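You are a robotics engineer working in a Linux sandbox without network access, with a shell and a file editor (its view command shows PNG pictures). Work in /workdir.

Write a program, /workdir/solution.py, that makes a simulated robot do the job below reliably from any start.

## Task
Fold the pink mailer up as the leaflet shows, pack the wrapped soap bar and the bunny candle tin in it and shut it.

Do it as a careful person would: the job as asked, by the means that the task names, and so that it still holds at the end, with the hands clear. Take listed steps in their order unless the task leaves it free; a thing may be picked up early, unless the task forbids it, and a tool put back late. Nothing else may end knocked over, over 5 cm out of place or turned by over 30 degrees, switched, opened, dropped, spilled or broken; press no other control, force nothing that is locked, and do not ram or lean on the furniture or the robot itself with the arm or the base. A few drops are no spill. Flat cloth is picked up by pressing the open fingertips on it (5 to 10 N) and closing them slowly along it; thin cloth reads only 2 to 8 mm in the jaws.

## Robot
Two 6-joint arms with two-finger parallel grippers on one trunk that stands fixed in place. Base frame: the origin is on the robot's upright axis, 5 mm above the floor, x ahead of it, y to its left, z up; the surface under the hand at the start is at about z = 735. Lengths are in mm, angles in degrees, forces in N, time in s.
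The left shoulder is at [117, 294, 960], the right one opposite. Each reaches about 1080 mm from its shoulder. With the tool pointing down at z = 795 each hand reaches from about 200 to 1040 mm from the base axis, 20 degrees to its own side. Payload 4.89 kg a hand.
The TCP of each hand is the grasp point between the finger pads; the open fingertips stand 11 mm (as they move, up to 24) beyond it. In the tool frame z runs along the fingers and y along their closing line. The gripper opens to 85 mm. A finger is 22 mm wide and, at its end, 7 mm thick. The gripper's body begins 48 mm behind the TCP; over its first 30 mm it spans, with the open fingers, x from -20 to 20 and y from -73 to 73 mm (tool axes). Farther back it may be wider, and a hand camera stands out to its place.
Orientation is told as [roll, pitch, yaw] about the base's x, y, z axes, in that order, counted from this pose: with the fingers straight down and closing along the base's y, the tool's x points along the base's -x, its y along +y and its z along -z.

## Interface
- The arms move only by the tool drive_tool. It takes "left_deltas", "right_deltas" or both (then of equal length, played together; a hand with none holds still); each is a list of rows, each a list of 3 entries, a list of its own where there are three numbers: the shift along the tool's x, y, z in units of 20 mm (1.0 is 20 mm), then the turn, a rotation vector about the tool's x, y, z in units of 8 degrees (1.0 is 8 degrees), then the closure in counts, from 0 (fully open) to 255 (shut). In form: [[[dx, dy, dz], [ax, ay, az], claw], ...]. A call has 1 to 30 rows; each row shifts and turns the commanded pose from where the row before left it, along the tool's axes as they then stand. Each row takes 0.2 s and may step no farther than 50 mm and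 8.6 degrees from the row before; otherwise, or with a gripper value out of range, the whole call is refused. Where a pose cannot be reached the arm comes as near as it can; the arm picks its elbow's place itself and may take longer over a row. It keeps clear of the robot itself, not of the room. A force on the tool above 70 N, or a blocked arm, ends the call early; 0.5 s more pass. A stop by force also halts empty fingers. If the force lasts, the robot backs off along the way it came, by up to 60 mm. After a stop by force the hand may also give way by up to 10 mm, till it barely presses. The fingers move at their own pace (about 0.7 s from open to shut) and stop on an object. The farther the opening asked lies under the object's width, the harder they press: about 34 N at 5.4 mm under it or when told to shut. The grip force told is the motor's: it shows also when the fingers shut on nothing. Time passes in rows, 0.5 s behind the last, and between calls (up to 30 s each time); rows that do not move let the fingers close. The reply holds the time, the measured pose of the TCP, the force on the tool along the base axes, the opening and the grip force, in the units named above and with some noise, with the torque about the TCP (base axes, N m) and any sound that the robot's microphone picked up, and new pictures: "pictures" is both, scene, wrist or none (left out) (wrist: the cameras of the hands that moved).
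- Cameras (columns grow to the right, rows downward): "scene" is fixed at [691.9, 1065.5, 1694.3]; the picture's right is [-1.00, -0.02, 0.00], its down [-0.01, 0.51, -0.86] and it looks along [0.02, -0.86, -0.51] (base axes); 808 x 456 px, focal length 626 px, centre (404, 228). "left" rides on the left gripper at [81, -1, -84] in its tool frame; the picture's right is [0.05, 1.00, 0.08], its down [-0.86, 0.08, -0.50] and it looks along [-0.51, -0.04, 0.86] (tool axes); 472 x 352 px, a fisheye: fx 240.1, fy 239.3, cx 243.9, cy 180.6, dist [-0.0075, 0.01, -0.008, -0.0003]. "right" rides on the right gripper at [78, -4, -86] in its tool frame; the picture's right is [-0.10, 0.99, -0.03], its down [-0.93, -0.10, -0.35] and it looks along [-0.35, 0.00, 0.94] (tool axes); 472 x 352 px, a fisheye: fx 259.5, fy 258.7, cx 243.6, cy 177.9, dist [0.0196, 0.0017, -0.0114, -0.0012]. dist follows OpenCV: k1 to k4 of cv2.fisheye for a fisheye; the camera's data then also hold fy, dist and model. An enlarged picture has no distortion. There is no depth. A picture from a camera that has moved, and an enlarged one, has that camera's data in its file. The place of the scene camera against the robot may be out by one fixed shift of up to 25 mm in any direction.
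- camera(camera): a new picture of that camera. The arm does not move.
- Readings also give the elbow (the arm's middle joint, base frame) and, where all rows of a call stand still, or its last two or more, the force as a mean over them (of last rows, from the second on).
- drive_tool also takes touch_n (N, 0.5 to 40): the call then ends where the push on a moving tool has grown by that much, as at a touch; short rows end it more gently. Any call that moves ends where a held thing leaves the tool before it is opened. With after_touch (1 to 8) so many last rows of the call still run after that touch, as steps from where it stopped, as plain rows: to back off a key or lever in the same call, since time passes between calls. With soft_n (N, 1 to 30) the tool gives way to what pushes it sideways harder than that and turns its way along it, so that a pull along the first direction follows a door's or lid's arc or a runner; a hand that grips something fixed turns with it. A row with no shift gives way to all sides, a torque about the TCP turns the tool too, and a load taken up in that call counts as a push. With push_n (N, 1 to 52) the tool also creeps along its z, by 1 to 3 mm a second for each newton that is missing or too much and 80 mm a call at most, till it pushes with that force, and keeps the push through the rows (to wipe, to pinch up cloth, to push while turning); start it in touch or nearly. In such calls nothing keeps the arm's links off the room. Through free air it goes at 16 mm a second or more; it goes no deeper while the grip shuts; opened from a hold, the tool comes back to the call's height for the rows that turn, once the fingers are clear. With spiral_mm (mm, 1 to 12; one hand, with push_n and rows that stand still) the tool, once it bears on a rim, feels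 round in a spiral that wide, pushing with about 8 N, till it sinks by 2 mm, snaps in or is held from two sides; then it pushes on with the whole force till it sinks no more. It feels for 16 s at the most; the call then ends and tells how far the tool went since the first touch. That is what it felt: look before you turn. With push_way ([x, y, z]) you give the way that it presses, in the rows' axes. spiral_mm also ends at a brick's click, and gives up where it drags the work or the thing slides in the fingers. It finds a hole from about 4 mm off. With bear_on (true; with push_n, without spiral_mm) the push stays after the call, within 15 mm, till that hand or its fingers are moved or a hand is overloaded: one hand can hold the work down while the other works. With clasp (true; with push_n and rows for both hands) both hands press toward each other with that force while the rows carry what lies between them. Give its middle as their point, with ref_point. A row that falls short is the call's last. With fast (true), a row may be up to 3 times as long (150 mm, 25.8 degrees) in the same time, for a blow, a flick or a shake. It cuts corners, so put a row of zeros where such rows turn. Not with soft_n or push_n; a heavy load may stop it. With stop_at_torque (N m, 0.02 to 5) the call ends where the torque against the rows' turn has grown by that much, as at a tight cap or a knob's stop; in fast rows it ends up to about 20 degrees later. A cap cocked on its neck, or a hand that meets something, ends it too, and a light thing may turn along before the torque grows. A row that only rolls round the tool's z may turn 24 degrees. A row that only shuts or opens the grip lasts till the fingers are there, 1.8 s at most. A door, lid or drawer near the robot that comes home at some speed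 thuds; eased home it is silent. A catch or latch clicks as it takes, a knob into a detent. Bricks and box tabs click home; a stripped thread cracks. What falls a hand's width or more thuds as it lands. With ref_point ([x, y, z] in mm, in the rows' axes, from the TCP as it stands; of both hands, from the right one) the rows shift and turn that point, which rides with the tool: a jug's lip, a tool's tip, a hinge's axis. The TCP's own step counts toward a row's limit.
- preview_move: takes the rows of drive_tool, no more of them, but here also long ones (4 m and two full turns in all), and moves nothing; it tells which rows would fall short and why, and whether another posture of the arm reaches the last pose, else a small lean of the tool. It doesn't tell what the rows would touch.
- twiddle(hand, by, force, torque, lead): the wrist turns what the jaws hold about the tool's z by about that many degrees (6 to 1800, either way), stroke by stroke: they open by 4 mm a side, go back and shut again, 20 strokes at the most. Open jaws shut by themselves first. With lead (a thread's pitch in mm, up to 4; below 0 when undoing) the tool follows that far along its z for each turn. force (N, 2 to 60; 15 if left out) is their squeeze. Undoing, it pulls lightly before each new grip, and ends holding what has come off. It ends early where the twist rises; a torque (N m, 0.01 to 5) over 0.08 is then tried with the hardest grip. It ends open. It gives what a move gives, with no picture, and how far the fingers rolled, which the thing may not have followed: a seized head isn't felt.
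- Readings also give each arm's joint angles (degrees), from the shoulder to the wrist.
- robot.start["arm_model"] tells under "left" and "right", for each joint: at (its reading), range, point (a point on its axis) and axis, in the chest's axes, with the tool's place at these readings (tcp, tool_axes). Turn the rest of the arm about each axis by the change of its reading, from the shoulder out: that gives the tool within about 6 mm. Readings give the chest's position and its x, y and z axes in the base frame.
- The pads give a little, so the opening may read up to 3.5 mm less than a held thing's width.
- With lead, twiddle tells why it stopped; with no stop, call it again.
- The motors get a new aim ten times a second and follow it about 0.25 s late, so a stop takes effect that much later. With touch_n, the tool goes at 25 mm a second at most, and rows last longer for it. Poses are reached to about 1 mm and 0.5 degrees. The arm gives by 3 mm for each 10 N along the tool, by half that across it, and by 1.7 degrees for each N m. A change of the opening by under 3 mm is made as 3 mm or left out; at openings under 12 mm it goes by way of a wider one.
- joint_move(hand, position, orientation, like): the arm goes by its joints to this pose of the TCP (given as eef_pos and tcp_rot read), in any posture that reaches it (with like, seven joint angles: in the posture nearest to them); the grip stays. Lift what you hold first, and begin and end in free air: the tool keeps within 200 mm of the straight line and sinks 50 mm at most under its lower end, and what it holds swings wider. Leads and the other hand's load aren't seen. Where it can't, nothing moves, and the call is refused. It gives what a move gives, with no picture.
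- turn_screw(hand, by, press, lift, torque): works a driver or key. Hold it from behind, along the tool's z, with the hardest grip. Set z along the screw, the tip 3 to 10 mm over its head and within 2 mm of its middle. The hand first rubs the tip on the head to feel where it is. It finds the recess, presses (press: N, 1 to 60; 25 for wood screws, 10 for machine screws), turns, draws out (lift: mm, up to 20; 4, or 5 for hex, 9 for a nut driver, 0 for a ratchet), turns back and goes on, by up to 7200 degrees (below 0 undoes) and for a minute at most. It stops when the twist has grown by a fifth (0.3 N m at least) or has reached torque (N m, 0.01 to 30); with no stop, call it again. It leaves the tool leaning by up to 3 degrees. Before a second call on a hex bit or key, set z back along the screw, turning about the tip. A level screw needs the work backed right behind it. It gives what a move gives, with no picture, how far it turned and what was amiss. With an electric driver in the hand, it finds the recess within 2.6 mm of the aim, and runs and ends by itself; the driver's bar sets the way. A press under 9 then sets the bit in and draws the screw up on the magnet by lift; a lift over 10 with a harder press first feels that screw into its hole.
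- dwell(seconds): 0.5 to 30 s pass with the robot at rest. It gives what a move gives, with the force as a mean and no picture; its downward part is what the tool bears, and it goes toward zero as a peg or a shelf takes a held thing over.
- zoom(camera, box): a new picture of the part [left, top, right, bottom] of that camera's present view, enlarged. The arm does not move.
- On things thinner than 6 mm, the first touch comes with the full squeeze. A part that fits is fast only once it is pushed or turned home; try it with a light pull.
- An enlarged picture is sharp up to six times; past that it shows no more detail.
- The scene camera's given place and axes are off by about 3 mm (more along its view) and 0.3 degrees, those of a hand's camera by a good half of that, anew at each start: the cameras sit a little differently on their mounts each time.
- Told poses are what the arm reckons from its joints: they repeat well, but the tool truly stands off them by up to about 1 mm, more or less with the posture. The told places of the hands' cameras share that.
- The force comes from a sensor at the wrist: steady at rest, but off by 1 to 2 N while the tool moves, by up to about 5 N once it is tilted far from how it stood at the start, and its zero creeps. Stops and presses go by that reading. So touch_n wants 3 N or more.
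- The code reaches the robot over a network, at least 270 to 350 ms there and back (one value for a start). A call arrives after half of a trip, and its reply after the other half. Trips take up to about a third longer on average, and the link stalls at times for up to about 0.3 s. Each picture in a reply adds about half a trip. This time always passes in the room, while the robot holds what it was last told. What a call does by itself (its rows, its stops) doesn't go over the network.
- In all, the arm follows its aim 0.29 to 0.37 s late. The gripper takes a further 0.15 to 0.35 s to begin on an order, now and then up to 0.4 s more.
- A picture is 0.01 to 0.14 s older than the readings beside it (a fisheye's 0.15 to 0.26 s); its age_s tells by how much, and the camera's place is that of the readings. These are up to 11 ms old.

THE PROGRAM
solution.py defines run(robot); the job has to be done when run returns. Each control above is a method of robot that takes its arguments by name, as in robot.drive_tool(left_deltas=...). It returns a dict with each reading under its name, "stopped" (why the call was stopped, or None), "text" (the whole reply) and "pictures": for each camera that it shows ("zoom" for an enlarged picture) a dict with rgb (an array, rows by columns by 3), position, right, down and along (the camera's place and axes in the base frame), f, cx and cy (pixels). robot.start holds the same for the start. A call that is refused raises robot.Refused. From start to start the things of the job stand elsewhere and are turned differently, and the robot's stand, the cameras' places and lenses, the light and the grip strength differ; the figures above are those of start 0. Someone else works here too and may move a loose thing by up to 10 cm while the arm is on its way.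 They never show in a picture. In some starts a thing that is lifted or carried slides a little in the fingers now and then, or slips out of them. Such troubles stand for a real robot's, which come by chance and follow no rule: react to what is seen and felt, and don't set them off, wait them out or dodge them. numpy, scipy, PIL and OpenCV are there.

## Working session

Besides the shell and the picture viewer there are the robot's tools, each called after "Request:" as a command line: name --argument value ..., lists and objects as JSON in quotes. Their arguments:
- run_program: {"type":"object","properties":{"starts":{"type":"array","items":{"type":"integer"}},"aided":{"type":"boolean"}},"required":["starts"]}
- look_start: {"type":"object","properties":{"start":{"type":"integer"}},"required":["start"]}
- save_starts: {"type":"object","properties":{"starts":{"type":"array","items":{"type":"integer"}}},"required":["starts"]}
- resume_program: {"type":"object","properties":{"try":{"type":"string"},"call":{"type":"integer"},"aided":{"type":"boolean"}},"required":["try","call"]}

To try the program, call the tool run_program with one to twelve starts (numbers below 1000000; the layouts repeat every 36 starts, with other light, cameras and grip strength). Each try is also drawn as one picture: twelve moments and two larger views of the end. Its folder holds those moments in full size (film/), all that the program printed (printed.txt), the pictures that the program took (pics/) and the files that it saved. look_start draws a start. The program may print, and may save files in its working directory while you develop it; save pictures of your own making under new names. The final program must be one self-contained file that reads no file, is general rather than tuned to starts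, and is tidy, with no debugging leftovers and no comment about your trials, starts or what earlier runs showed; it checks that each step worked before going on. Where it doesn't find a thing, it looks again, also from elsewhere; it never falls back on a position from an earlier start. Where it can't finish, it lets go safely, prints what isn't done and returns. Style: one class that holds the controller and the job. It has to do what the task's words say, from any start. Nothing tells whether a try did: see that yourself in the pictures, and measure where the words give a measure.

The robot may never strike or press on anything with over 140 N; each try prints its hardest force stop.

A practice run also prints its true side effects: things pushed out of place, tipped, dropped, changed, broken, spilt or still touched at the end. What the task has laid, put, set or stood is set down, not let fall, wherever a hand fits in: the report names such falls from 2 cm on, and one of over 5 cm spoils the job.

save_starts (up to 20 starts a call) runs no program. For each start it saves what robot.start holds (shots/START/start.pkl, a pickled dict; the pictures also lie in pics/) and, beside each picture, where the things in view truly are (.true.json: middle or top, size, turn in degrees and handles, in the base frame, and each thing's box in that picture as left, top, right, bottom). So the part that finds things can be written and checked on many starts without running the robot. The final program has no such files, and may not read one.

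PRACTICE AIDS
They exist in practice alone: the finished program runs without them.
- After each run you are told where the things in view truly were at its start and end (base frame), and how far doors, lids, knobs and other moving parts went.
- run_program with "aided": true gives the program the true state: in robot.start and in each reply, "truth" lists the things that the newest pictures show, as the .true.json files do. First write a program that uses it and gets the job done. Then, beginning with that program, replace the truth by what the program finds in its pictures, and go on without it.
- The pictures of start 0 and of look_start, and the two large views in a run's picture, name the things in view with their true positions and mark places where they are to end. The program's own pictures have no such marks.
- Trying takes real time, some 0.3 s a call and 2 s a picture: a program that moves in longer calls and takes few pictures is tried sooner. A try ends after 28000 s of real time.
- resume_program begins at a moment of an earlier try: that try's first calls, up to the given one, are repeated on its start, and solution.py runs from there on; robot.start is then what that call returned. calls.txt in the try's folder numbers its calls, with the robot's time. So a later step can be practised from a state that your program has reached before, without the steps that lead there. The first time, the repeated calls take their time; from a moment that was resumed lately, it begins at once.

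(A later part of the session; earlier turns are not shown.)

View /workdir/v/a.png

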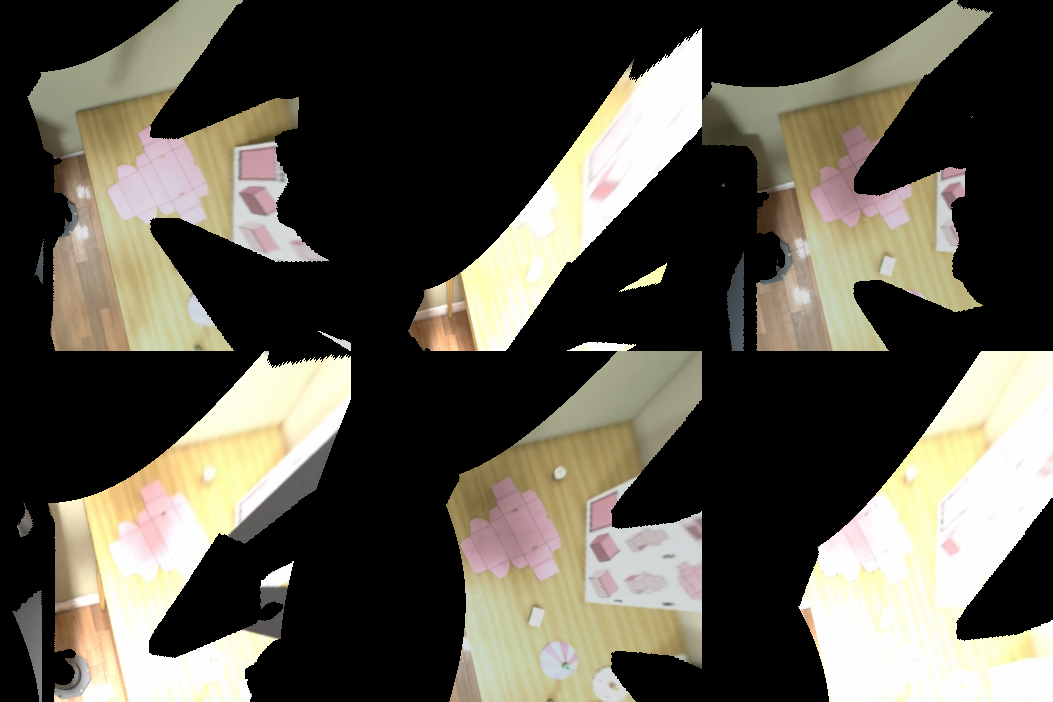

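```bash
cd /workdir && wc -l src/* && cat src/f_steps*
```

```text
  194 src/a_geometry.py
  246 src/b_model.py
  144 src/c_poses.py
  354 src/d_move.py
  188 src/e_see.py
  452 src/f_steps.py
 1578 total
    # ------------------------------------------------------------ folding

    def survey(self):
        """Finds the mailer, the table's edges, the items and whatever else stands there."""
        views = [self.photo(g) for g in HANDS] + self.overview()
        self.search(views, "pale", (700, -50), (330, 700), range(0, 360, 5))
        if self.fit(views, reach=(25, 12, 5), level=not self.folds) < 0.6:
            raise RuntimeError("the mailer was not found")
        self.find_table(views)
        self.find_items(ITEMS, views, self.frame)
        if len(self.items) < len(ITEMS):
            raise RuntimeError("the soap and the tin were not both found")
        self.map_things(views)

    def expect(self, name, least, most):
        if not least <= self.folds[name] <= most:
            raise RuntimeError(f"the fold {name} stands at {self.folds[name]:.0f} degrees")

    def steady(self, g, pose, force=45):
        """Holds the mailer down for hand g, which then checks that it has stayed in place."""
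        before = self.frame
        self.hold(-g, placed(before, pose, -g), force)
        shift = self.look([g])
        if shift > 12:
            raise RuntimeError("the mailer has shifted")
        if shift < 4:
            self.frame = (self.frame + before) / 2

    def lift_flap(self, g, name, hinge, out, length, R, first=36, second=60):
        """Pries a flap up by its cut edge if it lies flat, then gets under it and raises it farther."""
        hinge, out = vec(*hinge, 0), vec(*out, 0)
        edge = -np.sign(R[:, 0] @ out)

        def at(radius, angle, height):
            return tip_at(hinge + radius * (out * cos(angle) + UP * sin(angle)) + UP * height, R, edge)

        self.move(g, *(at(length + 8, 0, z) for z in (35, 16, 9, 6, 3.5, 1, -1.3, -3.5)))
        floor = self.fingertip(g, edge)[2]
        if name == "front":
            self.frame, floor = self.frame + vec(0, 0, floor, 0), 0
        rest = min(self.folds.get(name, 0), second - 10)
        if rest < 12:
            self.move(g, at(length - 5, 0, floor - 3), step=4)
            length = (self.fingertip(g, edge) - hinge) @ out
            self.move(g, *(at(length - np.interp(a, (0, 8, first), (5, 8.5, 9)), a, floor - max(0, 2 - a / 4))
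                           for a in (1.5, 3, 5, 7, 9, 12, 15, *np.linspace(19, first, 5))))
            rest = 0.6 * (first - 12)
            self.move(g, at(length - 7, first - 8, floor), at(length - 3, rest + 6, floor),
                      at(length + 4, rest + 2, floor), at(length + 11, rest, floor))
        self.move(g, at(length + 8, 0, floor + 1), at(length + 3, 0, floor + 1))
        below = floor + 1 - min(length * sin(rest), 20)
        arc = [at(length - np.interp(a, (20, 45), (5, 1)), a, below) for a in np.linspace(rest + 1, second, 9)]
        if self.move(g, *arc, touch_n=20):
            raise RuntimeError("the finger did not get under the flap")

    def fold_front_wall(self):
        if self.attempt:
            self.survey()
        _, g, x, camera, holding = self.plan_front_wall()
        R, edge = aim(camera), np.sign(camera)
        lookout = opened(tip_at((g * x, -100, 190), R), 85)
        self.travel({g: placed(self.frame, lookout, g), -g: shifted(holding, z=120)})
        self.hold(-g, holding)
        self.frame[2] += (self.measured(-g)[0] - holding[0])[2]
        if self.look([g], "front") > 25:
            raise RuntimeError("the mailer has shifted")

        def behind(angle):
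            return tip_at(wall_face(g * x, -1, angle, 55), R, edge)

        self.lift_flap(g, "front", (g * x, -HALF_DEPTH), (0, -1), WALL, R)
        self.move(g, *map(behind, range(78, 159, 10)))
        self.robot.dwell(seconds=9)
        self.move(g, *map(behind, range(140, 69, -14)), tip_at((g * x, -75, 95), R, edge), lookout)
        self.folds.update({"front": 89, ("front ear", 1): -18, ("front ear", -1): -18})
        self.look([g], "front")
        self.expect("front", 65, 135)
        self.folds["front"] = 89
        self.rise(-g, 200)

    def carry(self):
        """Takes the blank by its front wall to where both hands can work on it, first clearing the items away."""
        if self.attempt:
            self.survey()
        self.spot, self.lid_hand = self.plan_spot()
        _, g, way, swept = self.plan_carry()
        before = self.frame
        floor = np.r_[swept, located(self.spot, FLOOR_NEEDED)]
        for name in self.items_on(floor):
            self.put_aside(name, self.free_places(name, floor))
        over = opened(shifted(way[0], z=150), 85)
        self.travel({g: over, -g: self.parking(-g, [over, *way])})
        if self.look([g]) > 12:
            raise RuntimeError("the mailer has shifted")
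        self.frame = before
        self.drive(g, opened(shifted(way[0], z=60), 60), opened(way[0], 60), step=25)
        width = self.grip(g, 0)
        if not 1.5 < width < 6:
            raise RuntimeError("the front wall is not in the jaws")
        self.load[g] = width
        self.drive(g, *way[1:-1], shifted(way[-1], z=12), step=12)
        self.drive(g, way[-1], step=3, touch_n=10)
        self.release(g, 48)
        self.rise(g, 150)
        self.frame = vec(*self.spot[:2], self.frame[2], self.spot[3])
        self.springy = {"front"}
        if self.inspect(("front ear", 1), ("front ear", -1)) > 25:
            raise RuntimeError("the mailer has not arrived")

    def calibrate(self):
        """Looks at the blank from several sides, to learn how the cameras sit on the hands."""
        views = []
        for g in HANDS:
            self.move(-g, shifted(HOME, z=80))
            for pose in CALIBRATION:
                self.move(g, pose, rest=1)
                views.append(self.photo(g))
        self.gather(LOOKOUT)
        if self.fit(views, calibrate=True) < 0.6:
            raise RuntimeError("the views of the mailer do not agree")

    def curl_tuck(self):
        """Bends the tuck flap up, so that a finger can get under the lid."""
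        g = self.lid_hand
        self.steady(g, HOLD_BASE, 49)
        self.move(g, tip_at((100, 200, 110), aim(-45)), tip_at((0, 285, 60), aim(-90)))
        self.lift_flap(g, "tuck", (0, 214), (0, 1), 56.8, aim(-90), second=76)
        self.move(g, *(tip_at(point, aim(-90), 1) for point in ((0, 245, 36), (0, 275, 30), (0, 275, 70))), LOOKOUT)
        self.folds["tuck"] = 36
        self.look([g], "tuck")
        self.expect("tuck", 27, 70)

    def fold_back_wall(self):
        g = self.lid_hand
        self.move(g, *(tip_at((x, 252, z), LEDGE, 1) for x, z in ((94, 70), (92, 18.5), (70, 18.5), (62, 19))))
        self.move(g, *(under_lid(a, 62) for a in (8, 12, 16, 21, 27)),
                  *map(under_lid, range(34, 105, 7)), rest=10)
        self.move(g, *map(under_lid, range(94, 43, -10)))
        self.move(-g, shifted(HOLD_BASE, z=6), backed(HOLD_BASE, 90), shifted(HOLD_SIDE, z=90))
        self.hold(-g, placed(self.frame, HOLD_SIDE, -g))
        self.move(g, *map(under_lid, range(54, 105, 10)))
        self.move(g, *map(back_push, (98, 105, 112)), step=15)
        self.move(g, *map(back_push, (120, 128)), step=15)
        self.move(g, *map(back_push, (136, 146, 154, 162)), step=15)
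        self.robot.dwell(seconds=9)
        self.move(g, *map(back_push, (140, 128, 112, 98, 80)),
                  tip_at((60, 125, 190), aim(180, 20)), tip_at((200, 130, 170), aim(-90)), shifted(HOME, z=60), LOOKOUT)
        self.rise(-g, 120)
        self.folds.update({"back": 89, ("back ear", 1): -21, ("back ear", -1): -21})
        self.springy.add("back")
        self.inspect(("back ear", 1), ("back ear", -1))
        self.expect("back", 78, 100)

    def fold_ears(self, g):
        ears = [("back ear", g), ("front ear", g)]
        self.steady(g, HOLD_SIDE)
        for side in (1, -1):
            beside = beside_ear(side)
            if side > 0:
                self.move(g, tip_at((195, 30, 190), aim(15, 20)), tip_at((185, 70, 90), aim(30, 30, 10)))
            else:
                self.move(g, tip_at((165, -20, 85), beside[1]))
            self.move(g, shifted(beside, 8, -10 * side, 35), beside, shifted(beside, -16))
            self.move(g, *(ear_push(side, a) for a in (*range(-30, 151, 15), 160)), rest=8)
            self.move(g, *(ear_push(side, a) for a in (140, 120, 100)), shifted(ear_push(side, 100), 30, 0, 20))
        self.move(g, tip_at((160, -10, 130), aim(-90, 15)))
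        self.rise(-g, 120)
        self.folds.update(dict.fromkeys(ears, 88))
        self.inspect(*ears)
        for ear in ears:
            self.expect(ear, 55, 125)

    def square_walls(self, g):
        """Pushes the front and back walls fully upright."""
        def front(a):
            return touching(wall_face(70, -1, a, 52), vec(0, sin(a), cos(a)), aim(-90, 20, -5))

        def back(a):
            return touching(wall_face(60, 1, a, 148), vec(0, -1, 0), aim(-90, 20))

        self.move(g, shifted(front(60), 110, 0, 130), shifted(front(60), 80, 0, 60), front(60))
        self.move(g, front(95), front(70), step=6)
        self.move(g, shifted(front(70), 90, 0, 30), (vec(190, -20, 200), aim(-90, 20), 0),
                  shifted(back(70), 110, 0, 30), back(70))
        self.move(g, back(89.5), back(75), step=10)
        self.move(g, shifted(back(70), 120, 0, 20))

    def raise_side(self, g):
        """Creases a side wall, stands it up and turns its inner half over the ears."""
        self.move(g, tip_at((240, -21, 140), aim(0)))
        self.lift_flap(g, ("inner", g), (161, -21), (1, 0), WALL, aim(0), 42, 66)
        self.move(g, *(side_push(a, 68 - a / 5, 49) for a in range(20, 91, 10)), step=10, rest=8)
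        self.move(g, side_push(65, 38, 49), side_push(38, 22, 49), side_push(38, 22, 21))
        self.move(g, *(side_push(a, 5 + a / 2, 21) for a in range(50, 91, 10)), step=10)
        self.move(g, *(straddle(140, 21, 19, 14, camera) for camera in range(-15, -91, -15)))
        self.move(g, *(straddle(*row) for row in ((155, 23, 20, 15), (170, 26, 20, 16), (185, 29, 18, 18),
                                                  (200, 31, 15, 20), (215, 34, 12, 23), (230, 38, 9, 26),
                                                  (245, 44, 5, 29), (256, 49, 2, 32))), step=4, rest=1)
        self.move(g, astride(73, 14), step=3, rest=2)

    def press_side(self, g):
        """Presses on a rolled side wall till its tab clicks; squeezing the wall steers the tab to its slot."""
        strokes = [(72, 9), (50, 9)] + 3 * [(72, 9), (72, 4), (72, 9), (46, 9), (46, 4), (46, 9)]
        for height, opening in strokes:
            self.move(g, astride(height, opening), step=3, rest=5)
            if self.clicks:
                break
        else:
            raise RuntimeError("the side wall's tab did not click home")
        for height, opening in ((height, 9), (48, 9), (66, 9), (66, 15), (47, 15)):
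            self.move(g, astride(height, opening), step=3, rest=2)

    def roll_side(self, g):
        """Rolls a side wall in, while the other hand presses on the floor or grips the finished wall."""
        second = ("rim", -g) in self.folds
        if not self.attempt:
            self.clicks = 0
        if not self.clicks:
            if second:
                self.move(-g, opened(IN_FRONT, 26), backed(astride(68, 26), 90), astride(68, 26), step=25)
                self.move(-g, astride(60, 5), rest=3)
                if not 6 < self.measured(-g)[2] < 13:
                    raise RuntimeError("the finished side wall is not in the jaws")
                self.look([g])
            else:
                self.move(-g, *WAY_INSIDE)
                self.steady(g, HOLD_INSIDE)
                self.square_walls(g)
            self.raise_side(g)
            self.press_side(g)
            for hand in (g, -g)[:1 + second]:
                self.move(hand, astride(68, 15), astride(68, 26), rest=3)
                self.move(hand, backed(astride(68, 26), 90), opened(IN_FRONT, 26))
            if not second:
                self.move(-g, *WAY_INSIDE[::-1])
        self.folds.update({("outer", g): 90, ("rim", g): 92, ("inner", g): 88,
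                           ("front ear", g): 90, ("back ear", g): 90, "front": 90, "back": 90})
        self.springy = {"lid"}
        self.inspect(("outer", g))
        self.expect(("outer", g), 80, 100)

    # ------------------------------------------------------------ packing and shutting

    def approach(self, name, grips, goals):
        """Takes a hand close to an item and finds its exact place; returns that hand."""
        tried = []
        for _ in range(4):
            before = self.items[name]
            _, g, grip, way = self.plan_transfer(name, grips, goals)
            lookout = self.plan_lookout(g, before, way[0], tried)
            self.travel({g: self.aloft(lookout), -g: self.parking(-g, [lookout, *way, placed(self.frame, grip)])})
            self.drive(g, lookout, rest=1)
            view = self.photo(g)
            seen = self.find_items([name], [view], before, half=200, step=1.5, least=0.62)
            if seen and norm(self.items[name][:2] - before[:2]) < 25:
                return g
            self.drive(g, self.aloft(lookout))
            if not seen:
                if tried:
                    self.find_items([name], self.overview(), self.frame)
                tried.append(view["position"])
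        raise RuntimeError(f"the {name} was not found")

    def slide_out(self, name):
        """Slides an item that the jaws cannot get round to open table, with the fingertips on its top."""
        g, pose, shift = self.plan_slide(name)
        for hand in HANDS:
            self.rise(hand, 270)
        self.travel({g: self.aloft(pose), -g: self.parking(-g, [pose, shifted(pose, *shift)])})
        self.drive(g, shifted(pose, z=40))
        self.hold(g, pose, 18)
        self.drive(g, shifted(self.pose[g], *shift), step=6)
        self.rise(g, 270)
        self.items[name] = self.items[name] + vec(*shift, 0)

    def take(self, name, grips, goals):
        """Picks an item up and brings it over one of these frames; returns the hand and its grip."""
        room, g, grip, way = self.plan_transfer(name, grips, goals, [self.approach(name, grips, goals)])
        if room < -5:
            self.slide_out(name)
            room, g, grip, way = self.plan_transfer(name, grips, goals, [self.approach(name, grips, goals)])
        if room < -10:
            raise RuntimeError(f"there is no room to take the {name}")
        over = shifted(way[1], z=80)
        balls = posture(g, *stacked(sweep(g, self.pose[g], [over])))[2]
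        if gap_to(balls, BALL_RADII, self.raised_edges()).min() < 20:
            self.drive(g, self.aloft(self.pose[g]), self.aloft(over))
        self.drive(g, over, way[2])
        if self.drive(g, way[1], step=5, touch_n=10):
            raise RuntimeError(f"the fingers did not get round the {name}")
        squeeze = ITEMS[name][1] - 15
        width = self.grip(g, squeeze)
        if not -9 < width - ITEMS[name][1] < (7 if grips is PACKING_GRIPS else 18):
            self.grip(g, 85)
            raise RuntimeError(f"the {name} is not in the jaws")
        self.load[g] = width
        self.convey(g, name, *way[2:])
        return g, opened(grip, squeeze)

    def convey(self, g, name, *way):
        """Carries an item through base-frame poses and keeps note of where it has got to."""
        try:
            self.drive(g, *(opened(pose, self.pose[g][2]) for pose in way), step=25, rest=1)
        finally:
            p, R, _ = self.measured(g)
            self.items[name] = vec(*(p + 20 * R[:, 2])[:2], self.frame[2], unaim(R)[0])

    def put_aside(self, name, goals):
        g, _ = self.take(name, ALL_GRIPS, goals)
        self.lower(g, 40)
        self.release(g, 24)
        self.rise(g, 270)

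    def put_in(self, name):
        """Sets an item down in the mailer, by way of the table beside it if it is awkward to take."""
        gates = [vec(*located(self.frame, (215 * side, -10, 0)), self.frame[3]) for side in HANDS]
        room = self.plan_transfer(name, PACKING_GRIPS, gates)[0]
        if room < 8 and self.plan_transfer(name, ALL_GRIPS, gates)[0] > room + 5:
            self.put_aside(name, gates)
        g, grip = self.take(name, PACKING_GRIPS, gates)
        side = np.sign(self.local(self.pose[g][0])[0])
        x = 37 * (self.free_side if self.packed else -g)
        way = [shifted(grip, 215 * side, -10, 36), shifted(grip, 150 * side, -35, 90),
               over_floor(grip, x, -40, 90), over_floor(grip, x, 2, 79)]
        way = [placed(self.frame, pose) for pose in way]
        self.convey(g, name, *way)
        if self.lower(g, 79) < (52 if self.packed else 40):
            self.convey(g, name, *way[::-1])
            raise RuntimeError(f"the {name} did not go down to the mailer's floor")
        self.release(g, 9)
        way_out = backed(self.pose[g], 22), shifted(way[3], z=-12), way[2]
        self.drive(g, *(opened(pose, self.pose[g][2]) for pose in way_out), step=15)
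        self.move(g, IN_FRONT)
        return g

    def is_inside(self, name, g):
        """Tells whether an item lies in the mailer; of the first one it notes the place."""
        x = self.contents(g)
        if self.packed:
            x = x[x * self.free_side > 0]
        else:
            self.occupied = x
        return len(x) > 0.35 * ITEMS[name][0] * ITEMS[name][1]

    def pack(self, name):
        if not (self.attempt and self.is_inside(name, self.lid_hand) or self.is_inside(name, self.put_in(name))):
            raise RuntimeError(f"the {name} is not in the mailer")
        self.packed.append(name)
        del self.items[name]

    def stow_soap(self):
        """Makes sure that the soap keeps to one half of the floor, sliding it over if need be."""
        x = self.contents(self.lid_hand) if self.attempt else self.occupied
        if not len(x):
            raise RuntimeError("the soap is not in sight")
        g = self.free_side = 1 if x.mean() < 0 else -1
        near = np.percentile(x * g, 98)
        if near < -5:
            return
        R = aim(-90, 0, -26)
        self.gather(shifted(IN_FRONT, 20, 0, 70))
        self.hold(-g, placed(self.frame, HOLD_RIM, -g), 35)
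        self.move(g, *(tip_at((near + 22, y, z), R) for y, z in ((-65, 170), (-35, 90), (2, 12))), step=15)
        self.move(g, tip_at((0, 2, 12), R), step=5)
        self.move(g, tip_at((15, 2, 14), R), tip_at((15, -40, 100), R), IN_FRONT)
        self.rise(-g, 200)
        if (self.contents(g) * g > -4).sum() > 160:
            raise RuntimeError("the soap has not moved over")

    def fold_wing(self, g):
        self.inspect()
        self.steady(g, HOLD_RIM, 35)
        first = wing_push(-20)
        self.move(g, (vec(220, -20, 190), first[1], 0), shifted(first, 70, 0, 30), first)
        if self.move(g, *map(wing_push, range(0, 121, 15)), touch_n=14):
            raise RuntimeError("the fingers have caught on the wing")
        self.move(g, *map(wing_push, (135, 150, 158)), rest=15)
        self.move(g, wing_push(140), wing_push(125), shifted(wing_push(110), y=-30), (vec(200, -40, 190), aim(-60), 0))
        self.rise(-g, 130)
        self.folds["wing", g] = 93
        self.inspect(("wing", g))
        self.expect(("wing", g), 80, 125)

    def shut(self):
        """Folds the tuck flap down, steers it in behind the front wall and presses the lid home."""
        g = self.lid_hand
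        self.steady(g, HOLD_RIM, 35)
        first = tuck_drag(-8, 25, 46)
        self.move(g, shifted(first, z=40), first)
        self.move(g, *(tuck_drag(*row) for row in ((6, 36, 46), (9, 50, 45), (12, 65, 44), (15, 80, 42), (18, 95, 39),
                                                   (22, 105, 37), (30, 112, 36))), step=4)
        for row in ((80, 50, 5), (86, 32, 10), (88, 18, 15), (88, 10, 15), (88, 5, 15)):
            self.move(g, tuck_steer(*row), step=3)
            if self.force(g)[2] > 25:
                raise RuntimeError("the tuck flap did not go in")
        handover = [lid_press(66 + 3 * k, 15 * (1 - k) ** 1.5, 50 + 35 * k) for k in np.linspace(0.1, 1, 10)]
        self.move(g, *handover, rest=2)
        self.move(g, *map(lid_press, range(72, 91, 3)))
        self.move(g, shifted(lid_press(90), z=-13), step=3)
        self.robot.dwell(seconds=8)
        for hand in HANDS:
            self.rise(hand, 160)
        self.folds.update({"lid": 90, "tuck": 90})
        self.inspect("lid")
        self.expect("lid", 85, 100)

    # ------------------------------------------------------------ the job

    def steps(self):
        """What is to be done, how, and the folds to measure before trying it again (None: it looks by itself)."""
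        yield "find the things", self.survey, None
        yield "fold the front wall up", self.fold_front_wall, None
        yield "move the mailer to a free spot", self.carry, None
        yield "measure the mailer's place", self.calibrate, []
        yield "curl the tuck flap", self.curl_tuck, ["tuck"]
        yield "fold the back wall up", self.fold_back_wall, ["back", "lid", "tuck"]
        for g in HANDS:
            yield f"fold the {NAME[g]} ears in", partial(self.fold_ears, g), [("back ear", g), ("front ear", g)]
        for g in HANDS:
            yield f"roll the {NAME[g]} side wall in", partial(self.roll_side, g), [("outer", g), ("inner", g)]
        yield "pack the soap", partial(self.pack, "soap"), []
        yield "make room for the tin", self.stow_soap, []
        yield "pack the tin", partial(self.pack, "tin"), []
        for g in HANDS:
            yield f"fold the lid's {NAME[g]} wing", partial(self.fold_wing, g), [("wing", g)]
        yield "shut the lid", self.shut, ["lid", "tuck"]

    def try_step(self, text, step, folds):
        for self.attempt in range(4):
            try:
                if self.attempt and folds is not None:
                    self.inspect(*folds)
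                step()
                return True
            except RuntimeError as trouble:
                print(f"Could not {text}: {trouble}.")
            try:
                self.withdraw()
            except RuntimeError as trouble:
                print(f"Could not get clear: {trouble}.")
        return False

    def work(self):
        steps = list(self.steps())
        while steps and self.try_step(*steps[0]):
            steps.pop(0)
        print("Not done: " + ", ".join(step[0] for step in steps) + "." if steps else "The mailer is packed and shut.")


def run(robot):
    MailerJob(robot).work()
```

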